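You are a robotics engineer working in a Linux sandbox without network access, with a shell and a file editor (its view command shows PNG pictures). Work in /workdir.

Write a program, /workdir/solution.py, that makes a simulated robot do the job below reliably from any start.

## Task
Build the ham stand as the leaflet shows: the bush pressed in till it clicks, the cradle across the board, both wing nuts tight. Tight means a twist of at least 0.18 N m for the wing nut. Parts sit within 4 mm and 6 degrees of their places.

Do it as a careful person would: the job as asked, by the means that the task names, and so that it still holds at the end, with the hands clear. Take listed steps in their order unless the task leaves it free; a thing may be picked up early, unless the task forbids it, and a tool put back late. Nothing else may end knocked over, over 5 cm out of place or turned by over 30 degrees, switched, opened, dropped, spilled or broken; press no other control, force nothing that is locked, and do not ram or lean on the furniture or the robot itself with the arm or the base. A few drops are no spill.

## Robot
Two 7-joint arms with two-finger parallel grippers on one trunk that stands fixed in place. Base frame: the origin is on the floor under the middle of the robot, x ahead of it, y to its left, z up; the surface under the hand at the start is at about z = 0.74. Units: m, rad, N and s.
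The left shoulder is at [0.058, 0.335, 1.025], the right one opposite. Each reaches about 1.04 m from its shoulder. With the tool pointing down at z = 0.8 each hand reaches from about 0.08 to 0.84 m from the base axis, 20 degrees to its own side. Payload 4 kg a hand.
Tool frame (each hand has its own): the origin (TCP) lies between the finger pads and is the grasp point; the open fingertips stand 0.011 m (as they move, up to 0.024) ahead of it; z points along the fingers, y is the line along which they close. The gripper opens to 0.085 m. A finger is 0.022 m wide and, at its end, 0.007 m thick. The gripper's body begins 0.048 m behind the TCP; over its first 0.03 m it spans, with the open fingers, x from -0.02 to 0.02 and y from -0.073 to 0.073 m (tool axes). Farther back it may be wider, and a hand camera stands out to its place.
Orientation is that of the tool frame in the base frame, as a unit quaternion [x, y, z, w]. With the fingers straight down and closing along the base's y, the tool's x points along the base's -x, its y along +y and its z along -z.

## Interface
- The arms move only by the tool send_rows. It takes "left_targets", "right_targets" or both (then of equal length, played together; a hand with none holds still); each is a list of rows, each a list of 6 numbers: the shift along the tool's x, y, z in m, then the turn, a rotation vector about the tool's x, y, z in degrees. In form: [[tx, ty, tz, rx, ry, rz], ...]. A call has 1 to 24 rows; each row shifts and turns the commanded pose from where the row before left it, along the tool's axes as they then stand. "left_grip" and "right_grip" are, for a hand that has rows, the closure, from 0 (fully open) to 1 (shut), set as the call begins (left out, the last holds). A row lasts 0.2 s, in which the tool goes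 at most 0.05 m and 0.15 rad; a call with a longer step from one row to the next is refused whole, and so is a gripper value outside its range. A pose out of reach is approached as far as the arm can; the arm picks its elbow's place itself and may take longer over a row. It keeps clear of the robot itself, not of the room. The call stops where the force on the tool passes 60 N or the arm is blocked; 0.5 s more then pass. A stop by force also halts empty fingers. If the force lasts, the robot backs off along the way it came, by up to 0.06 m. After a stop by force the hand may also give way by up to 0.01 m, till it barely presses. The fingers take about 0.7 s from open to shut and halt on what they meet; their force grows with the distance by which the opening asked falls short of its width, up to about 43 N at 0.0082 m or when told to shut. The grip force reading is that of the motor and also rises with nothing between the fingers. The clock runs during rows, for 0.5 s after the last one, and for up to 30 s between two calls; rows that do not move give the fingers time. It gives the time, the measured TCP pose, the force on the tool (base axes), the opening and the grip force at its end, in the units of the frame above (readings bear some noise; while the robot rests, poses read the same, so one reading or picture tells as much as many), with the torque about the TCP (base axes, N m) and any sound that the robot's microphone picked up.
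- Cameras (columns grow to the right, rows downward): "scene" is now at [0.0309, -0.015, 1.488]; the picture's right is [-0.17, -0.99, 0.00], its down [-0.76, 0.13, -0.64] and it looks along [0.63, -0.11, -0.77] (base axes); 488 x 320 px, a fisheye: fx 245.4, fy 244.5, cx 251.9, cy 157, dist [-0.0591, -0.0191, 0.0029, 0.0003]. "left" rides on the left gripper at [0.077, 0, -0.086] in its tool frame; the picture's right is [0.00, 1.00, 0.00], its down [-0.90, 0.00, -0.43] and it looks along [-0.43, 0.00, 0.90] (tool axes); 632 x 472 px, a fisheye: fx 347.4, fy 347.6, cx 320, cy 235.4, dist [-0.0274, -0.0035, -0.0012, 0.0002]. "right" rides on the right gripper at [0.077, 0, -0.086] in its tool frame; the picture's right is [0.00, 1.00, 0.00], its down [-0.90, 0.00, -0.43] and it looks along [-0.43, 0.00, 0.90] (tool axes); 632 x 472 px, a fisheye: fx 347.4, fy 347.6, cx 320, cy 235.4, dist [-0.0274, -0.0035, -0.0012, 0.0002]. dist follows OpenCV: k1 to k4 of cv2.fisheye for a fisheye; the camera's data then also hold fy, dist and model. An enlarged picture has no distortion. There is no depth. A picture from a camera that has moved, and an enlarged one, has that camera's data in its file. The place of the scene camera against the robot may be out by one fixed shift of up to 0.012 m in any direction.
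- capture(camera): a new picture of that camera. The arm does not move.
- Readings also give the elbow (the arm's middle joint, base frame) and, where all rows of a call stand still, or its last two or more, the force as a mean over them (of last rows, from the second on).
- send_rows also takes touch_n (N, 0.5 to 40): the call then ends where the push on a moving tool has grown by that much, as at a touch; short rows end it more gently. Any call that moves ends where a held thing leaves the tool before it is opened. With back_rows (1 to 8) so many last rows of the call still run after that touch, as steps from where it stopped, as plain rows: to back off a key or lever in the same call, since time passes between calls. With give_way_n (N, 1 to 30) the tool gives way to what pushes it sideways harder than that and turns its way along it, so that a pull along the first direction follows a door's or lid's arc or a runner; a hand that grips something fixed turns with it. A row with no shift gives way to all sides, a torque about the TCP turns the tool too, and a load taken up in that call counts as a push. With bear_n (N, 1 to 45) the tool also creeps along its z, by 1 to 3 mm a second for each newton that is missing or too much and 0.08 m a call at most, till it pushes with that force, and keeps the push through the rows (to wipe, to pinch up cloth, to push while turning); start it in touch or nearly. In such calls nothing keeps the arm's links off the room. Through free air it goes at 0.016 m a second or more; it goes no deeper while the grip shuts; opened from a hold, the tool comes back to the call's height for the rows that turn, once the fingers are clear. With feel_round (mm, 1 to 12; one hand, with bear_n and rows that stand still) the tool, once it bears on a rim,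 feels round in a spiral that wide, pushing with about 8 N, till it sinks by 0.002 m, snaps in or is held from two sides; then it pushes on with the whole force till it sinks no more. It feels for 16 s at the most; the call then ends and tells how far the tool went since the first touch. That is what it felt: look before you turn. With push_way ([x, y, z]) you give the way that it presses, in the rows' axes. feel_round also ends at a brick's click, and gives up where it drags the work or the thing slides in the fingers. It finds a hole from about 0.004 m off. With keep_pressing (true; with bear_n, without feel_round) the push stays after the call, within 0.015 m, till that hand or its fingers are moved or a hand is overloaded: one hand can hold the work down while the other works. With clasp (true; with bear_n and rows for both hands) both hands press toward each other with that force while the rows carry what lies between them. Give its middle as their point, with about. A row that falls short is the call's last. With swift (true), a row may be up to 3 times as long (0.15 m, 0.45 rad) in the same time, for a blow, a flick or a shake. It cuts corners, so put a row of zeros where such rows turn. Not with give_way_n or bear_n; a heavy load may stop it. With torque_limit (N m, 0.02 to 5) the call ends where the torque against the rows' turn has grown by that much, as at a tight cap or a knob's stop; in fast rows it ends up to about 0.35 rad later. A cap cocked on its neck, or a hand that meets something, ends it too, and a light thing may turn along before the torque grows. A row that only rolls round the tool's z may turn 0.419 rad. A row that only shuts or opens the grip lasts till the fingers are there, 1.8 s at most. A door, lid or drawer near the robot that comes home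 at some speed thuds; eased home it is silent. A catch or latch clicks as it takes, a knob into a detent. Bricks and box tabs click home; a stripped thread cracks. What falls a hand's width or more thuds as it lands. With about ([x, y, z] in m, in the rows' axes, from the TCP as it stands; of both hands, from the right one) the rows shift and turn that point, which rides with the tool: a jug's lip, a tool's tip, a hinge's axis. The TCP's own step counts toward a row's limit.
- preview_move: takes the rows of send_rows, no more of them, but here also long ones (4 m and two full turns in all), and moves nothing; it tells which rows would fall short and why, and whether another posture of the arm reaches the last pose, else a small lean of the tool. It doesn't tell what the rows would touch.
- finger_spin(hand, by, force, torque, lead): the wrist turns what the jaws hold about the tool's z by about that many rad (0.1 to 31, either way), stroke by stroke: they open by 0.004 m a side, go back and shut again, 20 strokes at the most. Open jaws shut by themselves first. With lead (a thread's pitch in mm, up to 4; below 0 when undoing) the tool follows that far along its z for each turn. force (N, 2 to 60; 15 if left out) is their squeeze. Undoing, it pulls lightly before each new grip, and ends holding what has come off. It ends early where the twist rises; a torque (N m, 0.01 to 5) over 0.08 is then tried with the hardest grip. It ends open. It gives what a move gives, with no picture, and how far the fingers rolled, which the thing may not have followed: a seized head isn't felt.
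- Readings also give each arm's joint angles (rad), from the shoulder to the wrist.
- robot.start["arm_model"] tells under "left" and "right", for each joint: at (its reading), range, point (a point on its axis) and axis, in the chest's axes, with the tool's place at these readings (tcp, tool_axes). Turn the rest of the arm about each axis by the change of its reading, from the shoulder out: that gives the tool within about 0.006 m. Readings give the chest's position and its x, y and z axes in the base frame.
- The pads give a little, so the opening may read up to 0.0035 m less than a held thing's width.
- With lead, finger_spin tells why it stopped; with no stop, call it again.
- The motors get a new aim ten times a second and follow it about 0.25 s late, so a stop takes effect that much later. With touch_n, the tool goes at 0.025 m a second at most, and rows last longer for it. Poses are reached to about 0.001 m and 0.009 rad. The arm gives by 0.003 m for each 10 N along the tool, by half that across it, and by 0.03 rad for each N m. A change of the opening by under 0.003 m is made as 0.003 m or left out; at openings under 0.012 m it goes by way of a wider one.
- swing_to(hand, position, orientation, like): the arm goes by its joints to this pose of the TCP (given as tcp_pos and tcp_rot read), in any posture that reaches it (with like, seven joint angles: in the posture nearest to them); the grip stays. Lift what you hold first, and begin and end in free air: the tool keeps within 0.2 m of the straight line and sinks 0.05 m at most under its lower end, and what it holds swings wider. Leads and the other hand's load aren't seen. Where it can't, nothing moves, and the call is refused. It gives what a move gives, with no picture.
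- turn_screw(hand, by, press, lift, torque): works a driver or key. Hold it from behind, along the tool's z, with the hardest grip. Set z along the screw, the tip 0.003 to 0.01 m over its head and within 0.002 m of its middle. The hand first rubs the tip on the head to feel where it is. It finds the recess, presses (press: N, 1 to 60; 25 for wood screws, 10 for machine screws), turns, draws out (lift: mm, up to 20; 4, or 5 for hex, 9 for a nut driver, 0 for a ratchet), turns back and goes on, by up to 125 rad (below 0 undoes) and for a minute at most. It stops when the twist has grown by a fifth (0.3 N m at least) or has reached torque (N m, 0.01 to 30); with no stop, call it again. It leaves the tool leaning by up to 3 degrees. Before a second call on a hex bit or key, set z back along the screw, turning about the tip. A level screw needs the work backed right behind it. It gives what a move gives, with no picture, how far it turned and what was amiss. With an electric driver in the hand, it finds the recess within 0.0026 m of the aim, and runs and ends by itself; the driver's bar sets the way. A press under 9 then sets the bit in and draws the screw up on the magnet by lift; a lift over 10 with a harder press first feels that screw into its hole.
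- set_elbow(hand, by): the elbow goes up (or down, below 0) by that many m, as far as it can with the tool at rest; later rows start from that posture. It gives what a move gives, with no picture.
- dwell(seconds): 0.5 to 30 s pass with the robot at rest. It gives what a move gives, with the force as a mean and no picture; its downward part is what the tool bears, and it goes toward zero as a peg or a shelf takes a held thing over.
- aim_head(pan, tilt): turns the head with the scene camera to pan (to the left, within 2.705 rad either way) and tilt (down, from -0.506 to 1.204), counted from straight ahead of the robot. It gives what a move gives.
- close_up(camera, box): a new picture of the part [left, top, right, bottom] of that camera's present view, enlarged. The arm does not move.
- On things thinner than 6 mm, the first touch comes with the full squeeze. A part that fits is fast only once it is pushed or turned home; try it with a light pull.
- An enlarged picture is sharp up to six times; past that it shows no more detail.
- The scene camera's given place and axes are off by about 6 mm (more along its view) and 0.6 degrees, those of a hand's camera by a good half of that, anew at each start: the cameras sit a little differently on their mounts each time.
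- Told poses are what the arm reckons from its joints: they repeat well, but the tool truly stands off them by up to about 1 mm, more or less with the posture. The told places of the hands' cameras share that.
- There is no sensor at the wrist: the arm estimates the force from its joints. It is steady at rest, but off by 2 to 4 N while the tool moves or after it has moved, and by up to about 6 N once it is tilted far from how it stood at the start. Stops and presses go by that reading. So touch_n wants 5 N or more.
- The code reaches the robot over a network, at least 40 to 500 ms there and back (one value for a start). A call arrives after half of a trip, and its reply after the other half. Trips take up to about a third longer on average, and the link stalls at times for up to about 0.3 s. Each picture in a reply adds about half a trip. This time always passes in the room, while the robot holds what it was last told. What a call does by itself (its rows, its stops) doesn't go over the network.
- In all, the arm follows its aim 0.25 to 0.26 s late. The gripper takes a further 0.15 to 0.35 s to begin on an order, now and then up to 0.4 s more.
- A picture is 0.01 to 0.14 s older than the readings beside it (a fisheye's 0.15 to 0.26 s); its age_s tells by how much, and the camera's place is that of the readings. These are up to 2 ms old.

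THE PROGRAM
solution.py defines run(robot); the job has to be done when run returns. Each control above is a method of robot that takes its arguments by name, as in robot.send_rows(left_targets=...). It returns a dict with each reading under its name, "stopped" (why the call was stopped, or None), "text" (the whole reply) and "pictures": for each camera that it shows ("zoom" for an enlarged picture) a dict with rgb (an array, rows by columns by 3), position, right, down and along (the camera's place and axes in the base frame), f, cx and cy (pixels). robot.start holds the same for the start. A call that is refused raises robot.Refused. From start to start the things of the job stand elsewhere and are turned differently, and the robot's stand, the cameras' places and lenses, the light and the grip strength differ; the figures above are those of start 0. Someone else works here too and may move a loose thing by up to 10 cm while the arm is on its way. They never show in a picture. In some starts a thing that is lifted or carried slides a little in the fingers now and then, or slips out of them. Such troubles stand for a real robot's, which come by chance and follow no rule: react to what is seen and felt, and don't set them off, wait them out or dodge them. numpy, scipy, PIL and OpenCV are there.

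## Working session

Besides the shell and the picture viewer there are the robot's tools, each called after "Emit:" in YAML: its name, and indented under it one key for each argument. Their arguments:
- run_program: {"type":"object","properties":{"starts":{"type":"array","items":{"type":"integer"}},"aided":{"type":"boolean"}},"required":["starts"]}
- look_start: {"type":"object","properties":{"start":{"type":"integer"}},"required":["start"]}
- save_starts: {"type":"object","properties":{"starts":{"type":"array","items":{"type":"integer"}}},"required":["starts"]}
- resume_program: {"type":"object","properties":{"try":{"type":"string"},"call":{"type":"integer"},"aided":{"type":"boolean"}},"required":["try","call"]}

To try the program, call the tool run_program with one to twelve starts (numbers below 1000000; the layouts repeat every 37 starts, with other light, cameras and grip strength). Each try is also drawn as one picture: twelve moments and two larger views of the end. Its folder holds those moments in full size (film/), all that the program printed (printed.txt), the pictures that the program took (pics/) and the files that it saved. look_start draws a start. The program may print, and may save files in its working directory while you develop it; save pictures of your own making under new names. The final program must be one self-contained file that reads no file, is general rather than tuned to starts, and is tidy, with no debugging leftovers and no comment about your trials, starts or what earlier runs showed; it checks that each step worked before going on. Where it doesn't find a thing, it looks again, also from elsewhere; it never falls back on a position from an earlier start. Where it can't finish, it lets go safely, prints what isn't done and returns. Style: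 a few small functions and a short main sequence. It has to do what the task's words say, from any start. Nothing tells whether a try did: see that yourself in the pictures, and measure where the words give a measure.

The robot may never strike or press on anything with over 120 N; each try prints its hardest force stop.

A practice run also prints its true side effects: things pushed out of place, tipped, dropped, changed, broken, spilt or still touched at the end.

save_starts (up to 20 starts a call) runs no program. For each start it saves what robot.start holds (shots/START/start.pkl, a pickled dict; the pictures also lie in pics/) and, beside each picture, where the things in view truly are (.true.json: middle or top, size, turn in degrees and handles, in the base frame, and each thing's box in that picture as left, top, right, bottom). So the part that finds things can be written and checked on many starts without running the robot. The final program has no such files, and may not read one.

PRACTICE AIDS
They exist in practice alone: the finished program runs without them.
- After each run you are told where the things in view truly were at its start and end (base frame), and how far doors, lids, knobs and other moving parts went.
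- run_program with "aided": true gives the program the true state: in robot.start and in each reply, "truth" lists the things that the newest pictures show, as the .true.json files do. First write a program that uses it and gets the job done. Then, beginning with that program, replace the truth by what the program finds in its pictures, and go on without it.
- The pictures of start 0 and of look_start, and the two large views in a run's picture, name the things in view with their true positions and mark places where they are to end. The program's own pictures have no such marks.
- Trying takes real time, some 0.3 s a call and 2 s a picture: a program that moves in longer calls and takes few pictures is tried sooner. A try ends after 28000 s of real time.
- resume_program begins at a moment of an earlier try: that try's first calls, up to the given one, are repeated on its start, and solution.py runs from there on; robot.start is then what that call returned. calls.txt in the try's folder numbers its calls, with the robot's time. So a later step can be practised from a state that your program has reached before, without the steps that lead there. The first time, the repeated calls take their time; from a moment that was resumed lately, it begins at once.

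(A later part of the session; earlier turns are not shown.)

```bash
cd /workdir; wc -l src/*.py; cat src/a_geom.py src/b_parts.py
```

```text
  216 src/a_geom.py
  159 src/b_parts.py
  252 src/c_fit.py
   85 src/d_arm.py
  308 src/e_hand.py
   84 src/f_plan.py
   53 src/g_bench.py
  389 src/h_skills.py
  118 src/i_survey.py
   67 src/j_main.py
 1731 total
"""Builds the ham stand of the leaflet with two arms.

Every part is a small solid model. The hand cameras find a part by matching the model's edges,
once before it is taken and again in the fingers, and each fit is felt and then looked at.
Lengths are metres, except in the part drawings, which are millimetres.
"""
import heapq
from collections import namedtuple
from functools import cached_property, lru_cache
from itertools import product

import cv2
import numpy as np
from scipy import ndimage
from scipy.spatial.transform import Rotation

MM = 0.001
UP = np.array([0.0, 0.0, 1.0])
inv, norm = np.linalg.inv, np.linalg.norm


# ---------------------------------------------------------------- poses

def shift(x=0.0, y=0.0, z=0.0):
    T = np.eye(4)
    T[:3, 3] = x, y, z
    return T


def turn(axis, degrees):
    """A rotation about 'x', 'y', 'z' or a vector."""
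    axis = np.eye(3)["xyz".index(axis)] if isinstance(axis, str) else axis / norm(axis)
    return twist(np.r_[0, 0, 0, axis * np.radians(degrees)])


def twist(six):
    T = shift(*six[:3])
    T[:3, :3] = cv2.Rodrigues(np.array(six[3:], float))[0]
    return T


def untwist(T):
    return np.r_[T[:3, 3], Rotation.from_matrix(T[:3, :3]).as_rotvec()]


def carry(T, points):
    """Points moved by a pose, or by each of several poses."""
    return np.asarray(points) @ np.swapaxes(T[..., :3, :3], -1, -2) + (spot(T)[:, None] if T.ndim > 2 else spot(T))


def spot(T):
    return T[..., :3, 3]


def at(point, T):
    """The orientation of T at another point."""
    moved = T.copy()
    moved[:3, 3] = point
    return moved


def raised(T, height):
    return shift(z=height) @ T


def angle(a, b):
    return np.degrees(np.arccos(np.clip(a @ b / norm(a) / norm(b), -1, 1)))


def swivel(A, B):
    """The angle between two orientations, in degrees."""
    return np.degrees(np.arccos(np.clip((np.sum(A[:3, :3] * B[:3, :3]) - 1) / 2, -1, 1)))


def between(A, B, part):
    return at(spot(A) + part * (spot(B) - spot(A)), A @ twist(part * untwist(inv(A) @ B)))


def levelled(T, rest):
    """The orientation nearest to T's in which a thing lies the same way up as in a rest."""
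    up = T[:3, :3] @ rest[2, :3]
    return at(spot(T), turn(np.cross(up, UP) + 1e-12, angle(up, UP)) @ T)


def thinned(rows, count):
    return rows[np.linspace(0, len(rows) - 1, count).astype(int)]


def heading(vector):
    return np.degrees(np.arctan2(vector[1], vector[0]))


# ---------------------------------------------------------------- solids

class Prism:
    """A convex outline drawn out along an axis, added to a solid or cut from it."""

    def __init__(self, outline, low, high, axis="z", cut=False, taper=1.0):
        outline = np.array(outline, float)
        middle = outline.mean(0)
        order = {"z": [0, 1, 2], "x": [2, 0, 1], "y": [0, 2, 1]}[axis]
        ends = [(outline, low), (middle + (outline - middle) * taper, high)]
        self.rings = [np.c_[ring, np.full(len(ring), level)][:, order] * MM for ring, level in ends]
        a, b = self.rings
        along = np.eye(3)["xyz".index(axis)]
        normals = np.vstack([np.cross(np.roll(a, -1, 0) - a, b - a), along, along])
        anchors = np.vstack([a, a[0], b[0]])
        outward = np.sign(np.sum(normals * (anchors - np.vstack([a, b]).mean(0)), 1))
        self.normals = normals * (outward / norm(normals, axis=1))[:, None]
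        self.offsets = np.sum(self.normals * anchors, 1)
        self.bounds = np.vstack([a, b]).min(0), np.vstack([a, b]).max(0)
        self.cut = cut

    def holds(self, points):
        near = np.all((points >= self.bounds[0]) & (points <= self.bounds[1]), 1)
        near[near] = np.all(points[near] @ self.normals.T <= self.offsets, 1)
        return near

    def lines(self):
        """Each edge as its two ends and, where it only is a facet of a round face, that face's normal."""
        a, b = self.rings
        for i in range(len(a)):
            yield a[i - 1], a[i], np.zeros(3)
            yield b[i - 1], b[i], np.zeros(3)
            before, after = self.normals[(i - 1) % len(a)], self.normals[i]
            yield a[i], b[i], (before + after) / 2 if angle(before, after) < 20 else np.zeros(3)


def box(x, y, low, high, middle=(0, 0), corner=0, **more):
    arc = np.radians(np.linspace(0, 90, 7) if corner else [45])
    outline = [(middle[0] + sx * (x / 2 - corner) + corner * np.cos(a + k * np.pi / 2),
                middle[1] + sy * (y / 2 - corner) + corner * np.sin(a + k * np.pi / 2))
               for k, (sx, sy) in enumerate([(1, 1), (-1, 1), (-1, -1), (1, -1)]) for a in arc]
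    return Prism(outline, low, high, **more)


def rod(diameter, low, high, middle=(0, 0), **more):
    a = np.radians(np.arange(0, 360, 12))
    return Prism(np.c_[np.cos(a), np.sin(a)] * diameter / 2 + middle, low, high, **more)


def bore(diameter, mouth, low, high):
    """A hole with both mouths chamfered."""
    depth = (mouth - diameter) / 2
    return [rod(diameter, low - 1, high + 1, cut=True),
            rod(mouth, high + 0.01, high - depth, cut=True, taper=diameter / mouth),
            rod(mouth, low - 0.01, low + depth, cut=True, taper=diameter / mouth)]


def mirrored(outline):
    return [outline, [(-a, b) for a, b in outline]]


class Solid:
    """Prisms joined and cut in their order, with points strewn along the edges that result.

    The edges of a rounded solid only show where they are its outline.
    """

    def __init__(self, prisms, spacing, rounded=False):
        self.prisms, self.rounded = prisms, rounded
        rows = []
        for prism in prisms:
            for a, b, normal in prism.lines():
                count = max(1, round(norm(b - a) / (spacing * MM)))
                rows += [(a + (b - a) * (i + 0.5) / count, (b - a) / norm(b - a), normal) for i in range(count)]
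        points, tangents, normals = (np.array(column) for column in zip(*rows))
        u = np.cross(tangents, [0.31, 0.53, 0.79])
        u /= norm(u, axis=1)[:, None]
        ring = np.radians(np.arange(2, 360, 5))[:, None, None]
        around = points + 0.1 * MM * (np.cos(ring) * u + np.sin(ring) * np.cross(tangents, u))
        filled = self.holds(around).sum(0)
        on_skin = (filled > 4) & (filled < 68)
        keep = on_skin & (normals.any(1) | (np.abs(filled - 36) > 7))
        self.points, self.tangents, self.normals = points[keep], tangents[keep], normals[keep]
        self.low, self.high = self.points.min(0), self.points.max(0)
        self.middle, self.size = (self.low + self.high) / 2, norm(self.high - self.low)

    def holds(self, points):
        flat = points.reshape(-1, 3)
        inside = np.zeros(len(flat), bool)
        for prism in self.prisms:
            inside[prism.holds(flat)] = not prism.cut
        return inside.reshape(points.shape[:-1])

    @cached_property
    def skin(self):
        return self.strewn(max(1.5 * MM, self.size / 200))

    def strewn(self, step):
        """Points all over the surface, at most a step apart."""
        ticks = [np.linspace(a + 1e-5, b - 1e-5, int((b - a) / step) + 2) for a, b in zip(self.low, self.high)]
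        grid = np.stack(np.meshgrid(*ticks, indexing="ij"), -1)
        inside = self.holds(grid)
        return np.vstack([grid[inside & ~ndimage.binary_erosion(inside)], self.points])

    def hides(self, points, eye):
        """Which points the solid hides from the eye, all in its own frame."""
        way = (eye - points) / norm(eye - points, axis=1)[:, None]
        with np.errstate(divide="ignore", invalid="ignore"):
            ends = np.sort([(self.low - points) / way, (self.high - points) / way], 0)
        first, last = np.maximum(ends[0].max(1), 0), np.minimum(ends[1].min(1), norm(eye - points, axis=1))
        hidden = first < last
        steps = first[hidden] + 0.5 * MM + np.linspace(0, 1, 40)[:, None] ** 1.5 * (last - first)[hidden]
        hidden[hidden] = self.holds(points[hidden] + steps[..., None] * way[hidden]).any(0)
        return hidden

    def seen_from(self, eye):
        """The points and tangents of the edges and outlines that show from the eye, in its own frame."""
        way = (eye - self.points) / norm(eye - self.points, axis=1)[:, None]
        across = norm(np.cross(way, self.tangents), axis=1)
        keep = (np.abs(np.sum(way * self.normals, 1)) <= 0.105 * across) & (across > 0.3)
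        if self.rounded:
            keep &= self.normals.any(1) | ~self.holds(self.points - 0.5 * MM * way)
        keep[keep] = ~self.hides(self.points[keep] + 0.15 * MM * self.normals[keep], eye)
        return self.points[keep], self.tangents[keep]


# ---------------------------------------------------------------- the gripper's shape

def fingertip(width):
    """How far the fingertips stand ahead of the TCP at an opening."""
    return -0.033 + np.sqrt(0.057 ** 2 - (width / 2 - 0.006) ** 2)


@lru_cache(None)
def fingers(opening):
    """The fingers' outer bounds, in the tool frame, at an opening in millimetres."""
    tip, inner = fingertip(opening * MM) / MM, opening / 2
    links = [(22, inner, inner + 7, tip - 10, tip), (22, inner, inner + 15, tip - 38, tip - 10),
             (38, min(inner, 10), inner + 36, -60, tip - 38)]
    return Solid([box(x, b - a, low, high, (0, side * (a + b) / 2)) for x, a, b, low, high in links
                  for side in (1, -1)], 4)


def pad_sides(opening):
    """The narrow sides of the two pads that face the hand's camera."""
    tip, inner = fingertip(opening * MM) / MM, opening / 2 + 1.64 - 0.0057 * opening
    return Solid([box(0.4, 4.94, tip - 38.7, tip - 5.25, (10.8, side * (inner + 2.47))) for side in (1, -1)], 1)


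PALM = Solid([box(40, 146, -78, -48)], 30)
BODY = Solid(PALM.prisms + [rod(76, -140, -78), rod(94, -360, -140), box(55, 30, -120, -80, (67.5, 0)),
                            box(50, 100, -175, -145, (55, 0))], 30)
BODY_SKIN = BODY.points[::3]


# ---------------------------------------------------------------- the parts

FIRM = [(0, 8), (0, 14)]
FINE = [(side, bite) for side in (-6, 0, 6) for bite in (2.5, 4.5, 7, 11)]
STANDING, UPSIDE_DOWN = np.eye(4), turn("x", 180)
ON_SIDE, ON_BACK, ON_FRONT = turn("x", 90), turn("y", -90), turn("y", 90)


class Kind:
    """A sort of thing: its shape, the turns that leave it the same, the ways it can lie and be pinched.

    A pinch is a point, the line along which the jaws close, the width there and how little it is liked.
    A hold is where that point comes on the pads: how far to the side and how far behind the tips.
    The depth is how far the part slides to reach its seat, and the lean how far the hand may well tilt for that.
    """

    def __init__(self, name, tint, prisms, spacing, fold=2, flips=False, rests=(STANDING,), pinches=(), holds=FINE,
                 depth=0, rise=20, lean=30, rounded=False, threaded=False):
        self.name, self.tint, self.solid, self.lean = name, tint, Solid(prisms, spacing, rounded), lean
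        self.pinches, self.holds, self.depth, self.fold, self.flips = pinches, holds, depth * MM, fold, flips
        self.rise = self.depth + rise * MM
        flip = shift(*self.solid.middle) @ UPSIDE_DOWN @ shift(*-self.solid.middle)
        self.twins = np.array([turn("z", 360 * k / fold) @ side for k in range(fold)
                               for side in [STANDING, flip][:1 + flips]])
        self.rests = [self.laid(rest) for rest in rests]
        self.seatings = np.array([turn("z", yaw) for yaw in range(0, 360, 30)]) if threaded else self.twins

    def laid(self, rest):
        """The pose in which the part lies that way round with its middle over the origin."""
        x, y, _ = carry(rest, self.solid.middle)
        return shift(-x, -y, -carry(rest, self.solid.points)[:, 2].min()) @ rest

    def lays(self, step):
        """Every way to lie over the origin, turned in steps of so many degrees."""
        spans = [360 / self.fold if abs(rest[2, 2]) > 0.9 else 180 if self.flips else 360 for rest in self.rests]
        return [turn("z", yaw) @ rest for rest, span in zip(self.rests, spans) for yaw in np.arange(0, span, step)]

    def levelled(self, T):
        """The poses nearest to T in which the part lies in each of its rests, its middle kept; the nearest first."""
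        poses = [levelled(T @ shift(*self.solid.middle), rest @ twin) @ shift(*-self.solid.middle)
                 for rest, twin in product(self.rests, self.twins)]
        return sorted(poses, key=lambda pose: swivel(pose, T))

    def lookalikes(self, T):
        """The pose and those, rocked, turned over or end for end, in which the part could lie there as well."""
        poses = [T]
        for flip in (STANDING, turn("x", 180), turn("y", 180), turn("z", 180)):
            turned = T @ shift(*self.solid.middle) @ flip @ shift(*-self.solid.middle)
            for other in self.levelled(turned):
                if swivel(other, turned) < 40 and all(self.skew(other, pose) > 25 for pose in poses):
                    poses.append(other)
        return poses

    def top(self, T):
        """Some points on the faces that lie uppermost in a pose."""
        points = carry(T, thinned(self.solid.skin[:-len(self.solid.points)], 300))
        return thinned(points[~self.solid.holds(carry(inv(T), points + 2 * MM * UP))
                              & (points[:, 2] > points[:, 2].min() + MM)], 24)

    def skew(self, A, B):
        """The angle between two poses of the part, as far as it shows."""
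        return angle(A[:3, 2], B[:3, 2]) if self.fold > 2 and not self.flips else min(swivel(A @ S, B) for S in self.twins)

    @cached_property
    def grips(self):
        """The ways to hold the part: tool poses in its frame, the widths held and how little each is liked."""
        found, points = [], self.solid.strewn(4 * MM)
        for point, line, width, dislike in self.pinches:
            line = np.array(line) / norm(line)
            square = Rotation.align_vectors([line], [[0, 1, 0]])[0].as_rotvec()
            for roll, flip, (side, bite) in product(range(0, 360, 15), (0, 180), self.holds):
                G = shift(*np.array(point) * MM) @ twist(np.r_[0, 0, 0, square]) @ turn("y", roll) @ turn("z", flip)
                G = G @ shift(side * MM, 0, bite * MM - fingertip(width * MM))
                if pinchable(carry(inv(G), points), width):
                    found.append((G, width, dislike + abs(side) / 12 + 3 / bite))
        return [np.array(column) for column in zip(*found)]


def opening_for(width):
    return min(width + 9, 85)


def pinchable(points, width):
    """Whether both pads meet some points, given in the tool frame, at a width at which nothing else does."""
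    aside, behind = 11 - np.abs(points[:, 0]) / MM, (fingertip(width * MM) - points[:, 2]) / MM
    held = points[(aside > 0) & (behind > 4) & (aside + behind > 7), 1] / MM
    return min(held.max(initial=0), -held.min(initial=0)) > width / 2 - 1.2 and not any(
        shape.holds(points).any() for shape in (fingers(width + 1), fingers(opening_for(width)), BODY))


X, Y, Z = np.eye(3)
WOOD, CLAY, BRASS = (0.02, 0.45, -0.45, 0.1), (0.3, 1, -0.6, 0.1), (-0.05, 0.5, -3, -0.5)
STEEL, PAPER, GREEN = (-0.08, 0.08, -0.12, 0.15), (-0.1, 0.2, -0.3, 0.15), (-0.7, -0.05, -0.5, 0.1)
WING = [(6, 1.8), (14.8, 5.3), (18.8, 11.8), (17.9, 19.6), (12.2, 19.5), (6, 10)]
CRADLE_ARM = [(0, 42), (51.8, 76), (54, 72.6), (0, 37.2)]

BOARD = Kind("board", WOOD, [box(150, 380, -27, 0), box(60, 90, -6.5, 0.01, (0, 10), cut=True),
                       rod(17.4, -19, 0.01, (0, -125), cut=True)]
             + [box(17.3, 37.3, -17.3, 0.01, (x, 135), cut=True) for x in (-42, 42)], 3, fold=1)
TRAY = Kind("tray", GREEN, [box(329.5, 224.5, 0, 12, corner=16), box(323, 218, 12.01, 4.2, corner=13, cut=True, taper=0.98)], 6)
LEAFLET = Kind("leaflet", PAPER, [Prism([(-96, 0), (-92, 0), (42, 265), (38, 265)], -210, 210, "y")], 8, fold=1)
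HOLDER = Kind("holder", WOOD, [rod(26, 0, 18), rod(11.6, 1, 18.01, cut=True)], 2, fold=12)
DISH = Kind("dish", CLAY, [box(55.6, 85.4, 0.3, 19.6, corner=7.7), box(49.9, 79.6, 5, 19.61, corner=6, cut=True)], 2,
            pinches=[((0, 0, 16), X, 56, 0), ((0, 20, 16), X, 56, 1), ((0, 41.3, 16), Y, 3, 3)], depth=6.5, rounded=True)
BUSH = Kind("bush", BRASS, [rod(16, 0, 14), rod(30, 14, 23), *bore(10.6, 12.85, 0, 23)], 2, fold=12,
            rests=(STANDING, UPSIDE_DOWN, ON_SIDE), pinches=[((0, 0, 19.5), X, 30, 0), ((0, 0, 5), X, 16, 1)], depth=14)
CRADLE = Kind("cradle", STEEL, [rod(10, 0, 17), rod(22, 17, 40)]
              + [Prism(arm, -11, 11, axis="y") for arm in mirrored(CRADLE_ARM)], 2, rests=(STANDING, ON_SIDE),
              pinches=[((0, 0, 36), Y, 22, 0), ((0, 0, 26), X, 22, 1), ((38, 0, 64.5), (-34, 0, 52), 4, 3)], depth=17)
UPRIGHT = Kind("upright", WOOD, [box(16, 36, 0, 16), box(16, 56, 16, 156), rod(6, 156, 230.8, (-3, 0)), rod(6, 230.8, 232, (-3, 0), taper=0.6),
                           box(6.02, 13.5, 96, 156.01, (5, 0), cut=True)], 3, fold=1,
               rests=(STANDING, ON_BACK, ON_FRONT), holds=FIRM, depth=16, lean=60,
               pinches=[((x, 0, z), Y, 56, abs(z - 90) / 40) for x in (0, 4, -4) for z in (70, 100, 130)]
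               + [((0, y, z), X, 16, abs(z - 90) / 40) for y in (-12, 12) for z in (80, 110, 140)])
BRACE = Kind("brace", WOOD, [box(79, 12, 0, 58)], 2, flips=True, rests=(STANDING, ON_SIDE), depth=60, rise=88, lean=22,
             pinches=[((0, 0, 50), Y, 12, 0), ((0, 0, 40), X, 79, 1), ((0, 0, 29), Z, 58, 1)], holds=FINE)
SADDLE = Kind("saddle", WOOD, [box(120, 50, 0, 26), Prism([(-27.52, 26.01), (0, 10), (27.52, 26.01)], -25.01, 25.01, "y", cut=True)]
              + [rod(7.4, -0.01, 26.01, (x, 0), cut=True) for x in (-45, 45)], 2,
              pinches=[((0, 0, 9), Y, 50, 0), ((20, 0, 17), Y, 50, 1)], depth=76)
SLEEVE = Kind("sleeve", STEEL, [rod(15, 0, 30), *bore(6.9, 8.6, 0, 30)], 1.5, fold=12, flips=True, rests=(STANDING, ON_SIDE),
              pinches=[((0, 0, 22), X, 15, 0), ((0, 0, 15), X, 15, 0.5), ((4.5, 0, 15), Z, 30, 2)], depth=50)
BAR = Kind("bar", STEEL, [box(120, 22, 0, 8)] + [rod(7.8, -0.01, 8.01, (x, 0), cut=True) for x in (-45, 45)], 2, flips=True,
           pinches=[((0, 0, 4), Y, 22, 0), ((22, 0, 4), Y, 22, 1)], depth=20)
NUT = Kind("wing nut", BRASS, [rod(15, 0, 11)] + [Prism(wing, -1.9, 1.9, axis="y") for wing in mirrored(WING)]
           + bore(6.6, 8.4, 0, 11), 1, rests=(STANDING, ON_SIDE @ turn("z", 17), ON_SIDE @ turn("z", -17)),
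           pinches=[((0, 0, 8), Y, 15, 0), ((0, 0, 9), Z, 19, 2), ((0, 4.5, 5.5), Z, 11, 2)]
           + [((0, 0, 15), (1, y, 0), 37, 1) for y in (0.3, -0.3)],
           holds=list(product((-7, 0, 7), (2.5, 5, 8.2))), depth=6.2, rise=26, lean=60, threaded=True)
```

```bash
cd /workdir; cat src/c_fit.py src/d_arm.py
```

```text
# ---------------------------------------------------------------- pictures

def sectors(directions):
    """Which of eight ways each line runs."""
    return np.round(np.arctan2(directions[:, 1], directions[:, 0]) * 8 / np.pi).astype(int) % 8


def edge_layer(dx, dy, sector):
    """Where a picture with these gradients has a crisp edge that runs one of the eight ways (0 to 1)."""
    c, s = np.float32([np.cos(sector * np.pi / 8), np.sin(sector * np.pi / 8)])
    slope = np.maximum(norm(dy * c - dx * s, axis=2) - norm(dx * c + dy * s, axis=2), 0)
    slope = np.maximum(slope - 0.7 * cv2.blur(slope, (7, 7)), 0)
    return cv2.dilate(slope / (slope + 0.2), np.ones((3, 3), np.uint8))


def hidden(points, eye, shapes):
    """Which points are hidden from the eye by some solids at their poses."""
    gone = np.zeros(len(points), bool)
    for solid, T in shapes:
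        gone[~gone] = solid.hides(carry(inv(T), points[~gone]), carry(inv(T), eye))
    return gone


class View:
    """An enlarged picture, with the pose of its camera and the solids that may stand in the way."""

    def __init__(self, picture, pose, blockers=()):
        self.rgb, self.f = picture["rgb"], picture["f"]
        self.centre = np.array([picture["cx"], picture["cy"]])
        self.pose, self.blockers = pose, list(blockers)
        self.tone = cv2.GaussianBlur(np.sqrt(self.rgb.astype(np.float32) + 8), (0, 0), 1.0)
        self.layers = lru_cache(None)(self.layers)

    def layers(self, shrink):
        """The edges of each direction in a shrunken copy."""
        dy, dx = np.gradient(cv2.resize(self.tone, None, fx=shrink, fy=shrink, interpolation=cv2.INTER_AREA), axis=(0, 1))
        return np.array([cv2.blur(edge_layer(dx, dy, sector), (3, 3)) for sector in range(8)])

    def pixels(self, points):
        local = carry(inv(self.pose), points)
        return self.f * local[..., :2] / np.maximum(local[..., 2:], 0.01) + self.centre

    def shows(self, pixels, margin=3):
        return np.all((pixels > margin) & (pixels < np.array(self.rgb.shape[1::-1]) - 1 - margin), -1)

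    def sample(self, image, pixels):
        pixels = pixels.astype(np.float32)
        return cv2.remap(image, pixels[..., 0], pixels[..., 1], cv2.INTER_LINEAR, borderMode=cv2.BORDER_REPLICATE)

    def tint(self, kind, T):
        """How well the top of a thing at a pose shows in its own tint (0 to 1)."""
        return tinted(self.sample(self.tone, self.pixels(kind.top(T))[None]), kind.tint).mean()

    def cover(self, shapes):
        """The part of the picture that some solids take up (0 or 1)."""
        mask = np.zeros(self.rgb.shape[:2], np.float32)
        for solid, T in shapes:
            pixels = self.pixels(carry(T, solid.skin))
            mask[tuple(pixels[self.shows(pixels)].astype(int).T[::-1])] = 1
        return cv2.morphologyEx(mask, cv2.MORPH_CLOSE, np.ones((5, 5), np.uint8))

    def scale(self, point):
        """Pixels to the metre at a point."""
        return self.f / max(carry(inv(self.pose), point)[2], 0.01)


class Edges:
    """The edges of a solid that a view should show, and the picture's contrast across each."""

    def __init__(self, view, solid, T):
        eye = spot(view.pose)
        points, tangents = solid.seen_from(carry(inv(T), eye))
        keep = view.shows(view.pixels(carry(T, points)))
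        self.framed = keep.sum()
        others = [(shape, place) for shape, place in view.blockers
                  if shape is not solid or norm(spot(place) - spot(T)) > solid.size / 4]
        keep[keep] = ~hidden(carry(T, points[keep]), eye, others)
        self.view, self.points = view, points[keep]
        self.scale = view.scale(carry(T, self.points.mean(0) if keep.any() else solid.middle))
        self.origin = view.pixels(carry(T, self.points))
        along = view.pixels(carry(T, self.points + tangents[keep] * MM)) - self.origin
        along /= norm(along, axis=1)[:, None] + 1e-9
        self.across = np.c_[-along[:, 1], along[:, 0]]
        span = min(int(1.5 * MM * self.scale), 50) + 6
        self.steps = np.arange(-span, span + 1.0)
        self.contrast = self.profile(along) if len(self.points) else np.zeros((0, len(self.steps)))

    def profile(self, along):
        grid = self.origin[:, None] + self.across[:, None] * self.steps[:, None]
        tone = sum(self.view.sample(self.view.tone, grid + k * along[:, None]) for k in (-2, 0, 2)) / 3
        slope = norm(np.gradient(tone, axis=1), axis=2)
        crisp = np.maximum(slope - cv2.blur(slope, (11, 1)), 0)
        return crisp / (crisp + 0.25)

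    def scores(self, poses, cell):
        """Roughly how well the picture has the edges where each of many poses puts them."""
        if not len(self.points):
            return np.zeros(len(poses))
        shrink = min(1, 2 ** (np.round(-2 * np.log2(cell * self.scale)) / 2))
        layers = self.view.layers(shrink)
        points, across = thinned(self.points, 100), thinned(self.across, 100)
        pixels = self.view.pixels(carry(poses.astype(np.float32), points.astype(np.float32)))
        column, row = np.clip((pixels + 0.5) * shrink, 0, np.array(layers.shape[:0:-1]) - 1).astype(int).T
        return layers[sectors(across[:, ::-1] * [1, -1])[:, None], row, column].mean(0)

    def offsets(self, T):
        return np.sum((self.view.pixels(carry(T, self.points)) - self.origin) * self.across, 1)

    def pulls(self, T, width):
        """How far each edge wants to go (m), how surely, and how a shift and turn of T would move it."""
        gaps = self.steps - self.offsets(T)[:, None]
        weight = self.contrast ** 3 * np.exp(-0.5 * (gaps / max(width * self.scale, 1.3)) ** 2)
        total = weight.sum(1) + 1e-9
        world = carry(T, self.points)
        local = carry(inv(self.view.pose), world)
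        slope = np.c_[self.across, -np.sum(self.across * local[:, :2], 1) / local[:, 2]] / local[:, 2:]
        slope = slope @ self.view.pose[:3, :3].T * self.view.f / self.scale
        return ((weight * gaps).sum(1) / total / self.scale, total / (total + 0.1),
                np.c_[slope, np.cross(world - spot(T), slope)])

    def found(self, T, width=0.3 * MM):
        """For each edge, how clearly the picture has it where T puts it (0 to 1)."""
        near = np.abs(self.steps - self.offsets(T)[:, None]) <= max(width * self.scale, 1.0)
        return np.minimum((self.contrast * near).max(1, initial=0) * 2, 1)


def freedom(mm, degrees, axes=np.eye(4), pivot=np.zeros(3)):
    """The stiffness that ties a fit to its first guess: its play along some axes, and about them at a pivot."""
    play = np.r_[np.broadcast_to(mm, 3) * MM, np.radians(np.broadcast_to(degrees, 3))]
    lever = np.eye(6)
    lever[:3, 3:] = np.cross(pivot, np.eye(3))
    lever = np.kron(np.eye(2), axes[:3, :3].T) @ lever
    return lever.T @ np.diag(play ** -2.0) @ lever


Fit = namedtuple("Fit", "pose match evidence")


def nudged(T, six):
    return at(spot(T) + six[:3], twist(six) @ T)


def sweep(edges, guess, tie, seed):
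    """The likeliest pose within the play of a tie, found by trying many, ever closer round the best."""
    spread, dice, best = np.linalg.cholesky(inv(tie)), np.random.default_rng(seed), np.zeros((1, 6))
    for scatter, cell, count in ((1, 0.8 * MM, 2500), (0.3, 0.45 * MM, 1200), (0.12, 0.25 * MM, 600)):
        tries = best[dice.integers(len(best), size=count)] + scatter * dice.standard_normal((count, 6))
        moves = tries @ spread.T
        poses = np.tile(guess, (count, 1, 1))
        poses[:, :3, :3] = Rotation.from_rotvec(moves[:, 3:]).as_matrix() @ guess[:3, :3]
        poses[:, :3, 3] += moves[:, :3]
        scores = np.mean([e.scores(poses, cell) for e in edges], 0) - 0.002 * np.sum(tries ** 2, 1)
        best = tries[np.argsort(-scores)[:25]]
    return poses[scores.argmax()]


def refine(edges, T, guess, tie):
    for width in np.geomspace(0.6 * MM, 0.15 * MM, 8):
        stiffness, force = tie.copy(), -tie @ np.r_[spot(T) - spot(guess), untwist(T @ inv(guess))[3:]]
        for e in edges:
            gap, sure, lever = e.pulls(T, width)
            weight = sure * 12 / max(len(gap), 40) / max(width / 2, 0.15 * MM, 0.5 / e.scale) ** 2
            stiffness += lever.T @ (lever * weight[:, None])
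            force += lever.T @ (weight * gap)
        T = nudged(T, np.linalg.solve(stiffness, force))
    found = np.concatenate([e.found(T) for e in edges])
    return Fit(T, found.sum() / max(len(found), 25, 0.25 * sum(e.framed for e in edges)), np.sum(found - 0.4))


def fit(views, solid, guess, tie, tries=3):
    """Slides a solid (or one for each view) till its edges lie on the pictures'.

    Gives its pose, the share of its edges that are found, and how much speaks for it in all.
    """
    def edges(T):
        return [Edges(view, shape, T) for view, shape in zip(views, solid if isinstance(solid, list) else [solid] * 2)]

    first = edges(guess)
    starts = [sweep(first, guess, tie, seed) for seed in range(tries)]
    return max((refine(edges(T), T, guess, tie) for T in starts), key=lambda found: found.evidence)


# ---------------------------------------------------------------- searching a picture

class Chart:
    """A view seen from straight above, as level slices that tell where it has edges of each direction, or a tint."""

    def __init__(self, view, centre, half, cell):
        self.view, self.centre, self.cell, self.count = view, centre, cell, int(half / cell)
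        ticks = np.arange(-self.count, self.count + 1) * cell
        self.grid = centre + np.stack(np.meshgrid(ticks, ticks, 0, indexing="ij"), -1)[:, :, 0]
        self.tone = cv2.GaussianBlur(view.tone, (0, 0), max(0.5 * cell * view.scale(centre), 0.5))
        self.slice, self.edges, self.tinted = (lru_cache(60)(method) for method in (self.slice, self.edges, self.tinted))

    def slice(self, level):
        pixels = self.view.pixels(self.grid + level * 2 * self.cell * UP)
        tone, shown = self.view.sample(self.tone, pixels), self.view.shows(pixels)[..., None]
        return tone, *(slope * shown for slope in np.gradient(tone, axis=(0, 1)))

    def edges(self, level, sector):
        return edge_layer(*self.slice(level)[1:], sector)

    def tinted(self, level, tint):
        return tinted(self.slice(level)[0], tint)

    def scores(self, kind, T, margin):
        """How well a kind's edges and tint match for each shift of the pose T over the chart, short of a margin."""
        def mean(points, layer, keys):
            cells = np.round(points / self.cell / [1, 1, 2]).astype(int) + [margin, margin, 0]
            size = 2 * (self.count - margin) + 1
            return sum(layer(k, key)[i:i + size, j:j + size] for (i, j, k), key in zip(cells, keys)) / len(points)

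        eye = spot(self.view.pose) - self.centre
        points, tangents = (thinned(column, 90) for column in kind.solid.seen_from(carry(inv(T), eye)))
        points, tangents = carry(T, points), tangents @ T[:3, :3].T
        tangents -= (points - eye) * tangents[:, 2:] / (points - eye)[:, 2:]
        return mean(points, self.edges, sectors(tangents)) * (0.5 + 0.5 * mean(kind.top(T), self.tinted, [kind.tint] * 24))

    def search(self, kind, poses, count, known):
        """The likeliest places on the chart, off some known solids, for a thing in any of some poses over the origin."""
        margin = int(max(norm(carry(T, kind.solid.points)[:, :2], axis=1).max() for T in poses) / self.cell) + 2
        peaks, chosen, places = [], [], self.grid[margin:-margin, margin:-margin]
        free = 1 - self.view.sample(self.view.cover(known), self.view.pixels(places + carry(poses[0], kind.solid.middle)))
        for T in poses:
            scores = self.scores(kind, T, margin) * (0.3 + 0.7 * free)
            tops = np.argwhere(scores == cv2.dilate(scores, np.ones((13, 13), np.uint8)))
            for i, j in tops[np.argsort(-scores[tuple(tops.T)])[:count]]:
                peaks.append((scores[i, j], shift(*places[i, j]) @ T))
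        for _, T in sorted(peaks, key=lambda peak: -peak[0]):
            middle = carry(T, kind.solid.middle)
            if all(norm(middle - carry(C, kind.solid.middle)) > 6 * self.cell or kind.skew(T, C) > 25 for C in chosen):
                chosen.append(T)
                if len(chosen) == count:
                    break
        return chosen


def tinted(tone, tint):
    """How well tones keep to a tint (0 to 1): to bounds on the logarithms of red and of blue over green."""
    hue = 2 * np.log(tone[..., ::2] / tone[..., 1:2])
    return np.clip(1 + np.minimum(hue - np.float32(tint[::2]), np.float32(tint[1::2]) - hue).min(-1) / 0.08, 0, 1)


def spy(chart, kind, poses, count, play, known=()):
    """The best sightings of a kind on a chart, as their worth (0 to 1) and pose, the best first."""
    view, sightings = chart.view, []
    for guess in chart.search(kind, poses, count, known):
        T, match, _ = fit([view], kind.solid, guess, freedom(play, (0.1, 0.1, 3), pivot=guess[:3, :3] @ kind.solid.middle), 1)
        sightings.append((match * (0.5 + 0.5 * view.tint(kind, T)), T))
    return sorted(sightings, key=lambda sighting: -sighting[0])


# ---------------------------------------------------------------- arms

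def euler_zyz(R):
    tilt = np.arccos(np.clip(R[..., 2, 2], -1, 1))
    return np.stack([np.arctan2(R[..., 1, 2], R[..., 0, 2]), tilt, np.arctan2(R[..., 2, 1], -R[..., 2, 0])], -1)


def wrapped(radians):
    return (radians + np.pi) % (2 * np.pi) - np.pi


class Arm:
    """The kinematics of one arm: where joint angles put the tool, and which angles suit a tool pose."""

    SWIVELS = np.radians([-50, -25, 0, 25, 50])

    def __init__(self, model, chest):
        self.rest, self.limits = np.array(model["at"]), np.array(model["range"])
        self.points, self.axes = carry(chest, model["point"]), np.array(model["axis"]) @ chest[:3, :3].T
        self.axes /= norm(self.axes, axis=1)[:, None]
        self.tool = shift(*model["tcp"])
        self.tool[:3, :3] = np.array(model["tool_axes"]).T
        self.tool = chest @ self.tool
        self.shoulder = np.r_[self.points[0, :2], self.points[1, 2]]
        ends = np.array([self.points[1], self.points[3], self.points[5], spot(self.tool)])
        links = np.vstack([UP, np.diff(ends, axis=0)])
        self.lengths = norm(links[1:], axis=1)
        self.signs = np.ones(7)
        self.signs[::2] = np.sign(np.sum(links * self.axes[::2], 1))
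        self.roll = turn("z", -heading(self.tool_pose(np.zeros((1, 7)))[0, :3, 0]))[:3, :3]

    def tool_pose(self, angles):
        R, p = np.eye(3), np.zeros(3)
        for point, axis, change in zip(self.points, self.axes, (angles - self.rest).T):
            step = Rotation.from_rotvec(change[:, None] * axis).as_matrix()
            R, p = R @ step, p + np.einsum("...ij,...j->...i", R, point - step @ point)
        T = np.tile(np.eye(4), (len(angles), 1, 1))
        T[:, :3, :3], T[:, :3, 3] = R, p
        return T @ self.tool

    def postures(self, poses):
        """For tool poses (n): joint angles (n, k, 7) with the elbow up, and how awkward each is (inf: impossible).

        It is awkward for a joint to be near its stop, and for the wrist to be near where the other arm waits.
        """
        upper, fore, hand = self.lengths
        way = poses[:, :3, 3] - hand * poses[:, :3, 2] - self.shoulder
        apart = norm(way[:, :2] - [0.34, -2.25 * self.shoulder[1]], axis=1)[:, None]
        span = norm(way, axis=1)[:, None]
        way = (way / span)[:, None]
        bend = np.arccos(np.clip((span ** 2 - upper ** 2 - fore ** 2) / (2 * upper * fore), -1, 1))
        lift = np.arctan2(fore * np.sin(bend), upper + fore * np.cos(bend))[..., None]
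        level = np.cross(UP, way)
        level /= norm(level, axis=-1, keepdims=True)
        hinge = np.cos(self.SWIVELS)[:, None] * level + np.sin(self.SWIVELS)[:, None] * np.cross(way, level)
        frames = []
        for tip in (lift, lift - bend[..., None]):
            z = np.cos(tip) * way + np.sin(tip) * np.cross(way, hinge)
            frames.append(np.stack([np.cross(hinge, z), hinge, z], -1))
        wrist = euler_zyz(np.swapaxes(frames[1], -1, -2) @ poses[:, None, :3, :3] @ self.roll)
        trunk = np.concatenate([euler_zyz(frames[0]), np.broadcast_to(bend[..., None], wrist[..., :1].shape)], -1)
        flipped = wrist * [1, -1, 1] + [np.pi, 0, np.pi]
        angles = wrapped(np.concatenate([np.concatenate([trunk, w], -1) for w in (wrist, flipped)], 1)) * self.signs
        room = np.minimum(angles - self.limits[:, 0], self.limits[:, 1] - angles)
        tight = np.maximum(0, 1 - room / [0.5, 0.5, 0.5, 0.9, 1.2, 0.45, 0.6])
        cost = (3 * tight ** 2).sum(-1) + 0.4 * np.tile(self.SWIVELS, 2) ** 2
        cost += np.maximum(0, 1 - np.abs(angles[..., 5]) / 0.35) + np.maximum(0, 0.36 - apart) * 20
        return angles, np.where(np.all(room > [0.2, 0.1, 0.2, 0.3, 0.3, 0.1, 0.2], -1) & (apart > 0.25), cost, np.inf)

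    def posture(self, poses, near):
        """The joint angles for the first of some poses that are most like given ones, and how awkward they get."""
        angles, cost = self.postures(np.array(poses))
        cost = cost.max(0)
        best = np.argmin(np.minimum(cost, 9) + 5 * np.abs(angles[0] - near).sum(1))
        return angles[0, best], cost[best]

    def choices(self, poses, near):
        """For each way round of the wrist that suits all of some poses: angles for the first and their awkwardness."""
        angles, cost = self.postures(np.array(poses))
        cost = cost.max(0)
        order = cost + 0.2 * np.abs(angles[0] - near).sum(1)
        bests = [half[order[half].argmin()] for half in np.arange(len(cost)).reshape(2, -1)]
        return [(angles[0, k], cost[k]) for k in sorted(bests, key=order.__getitem__) if np.isfinite(cost[k])]
```

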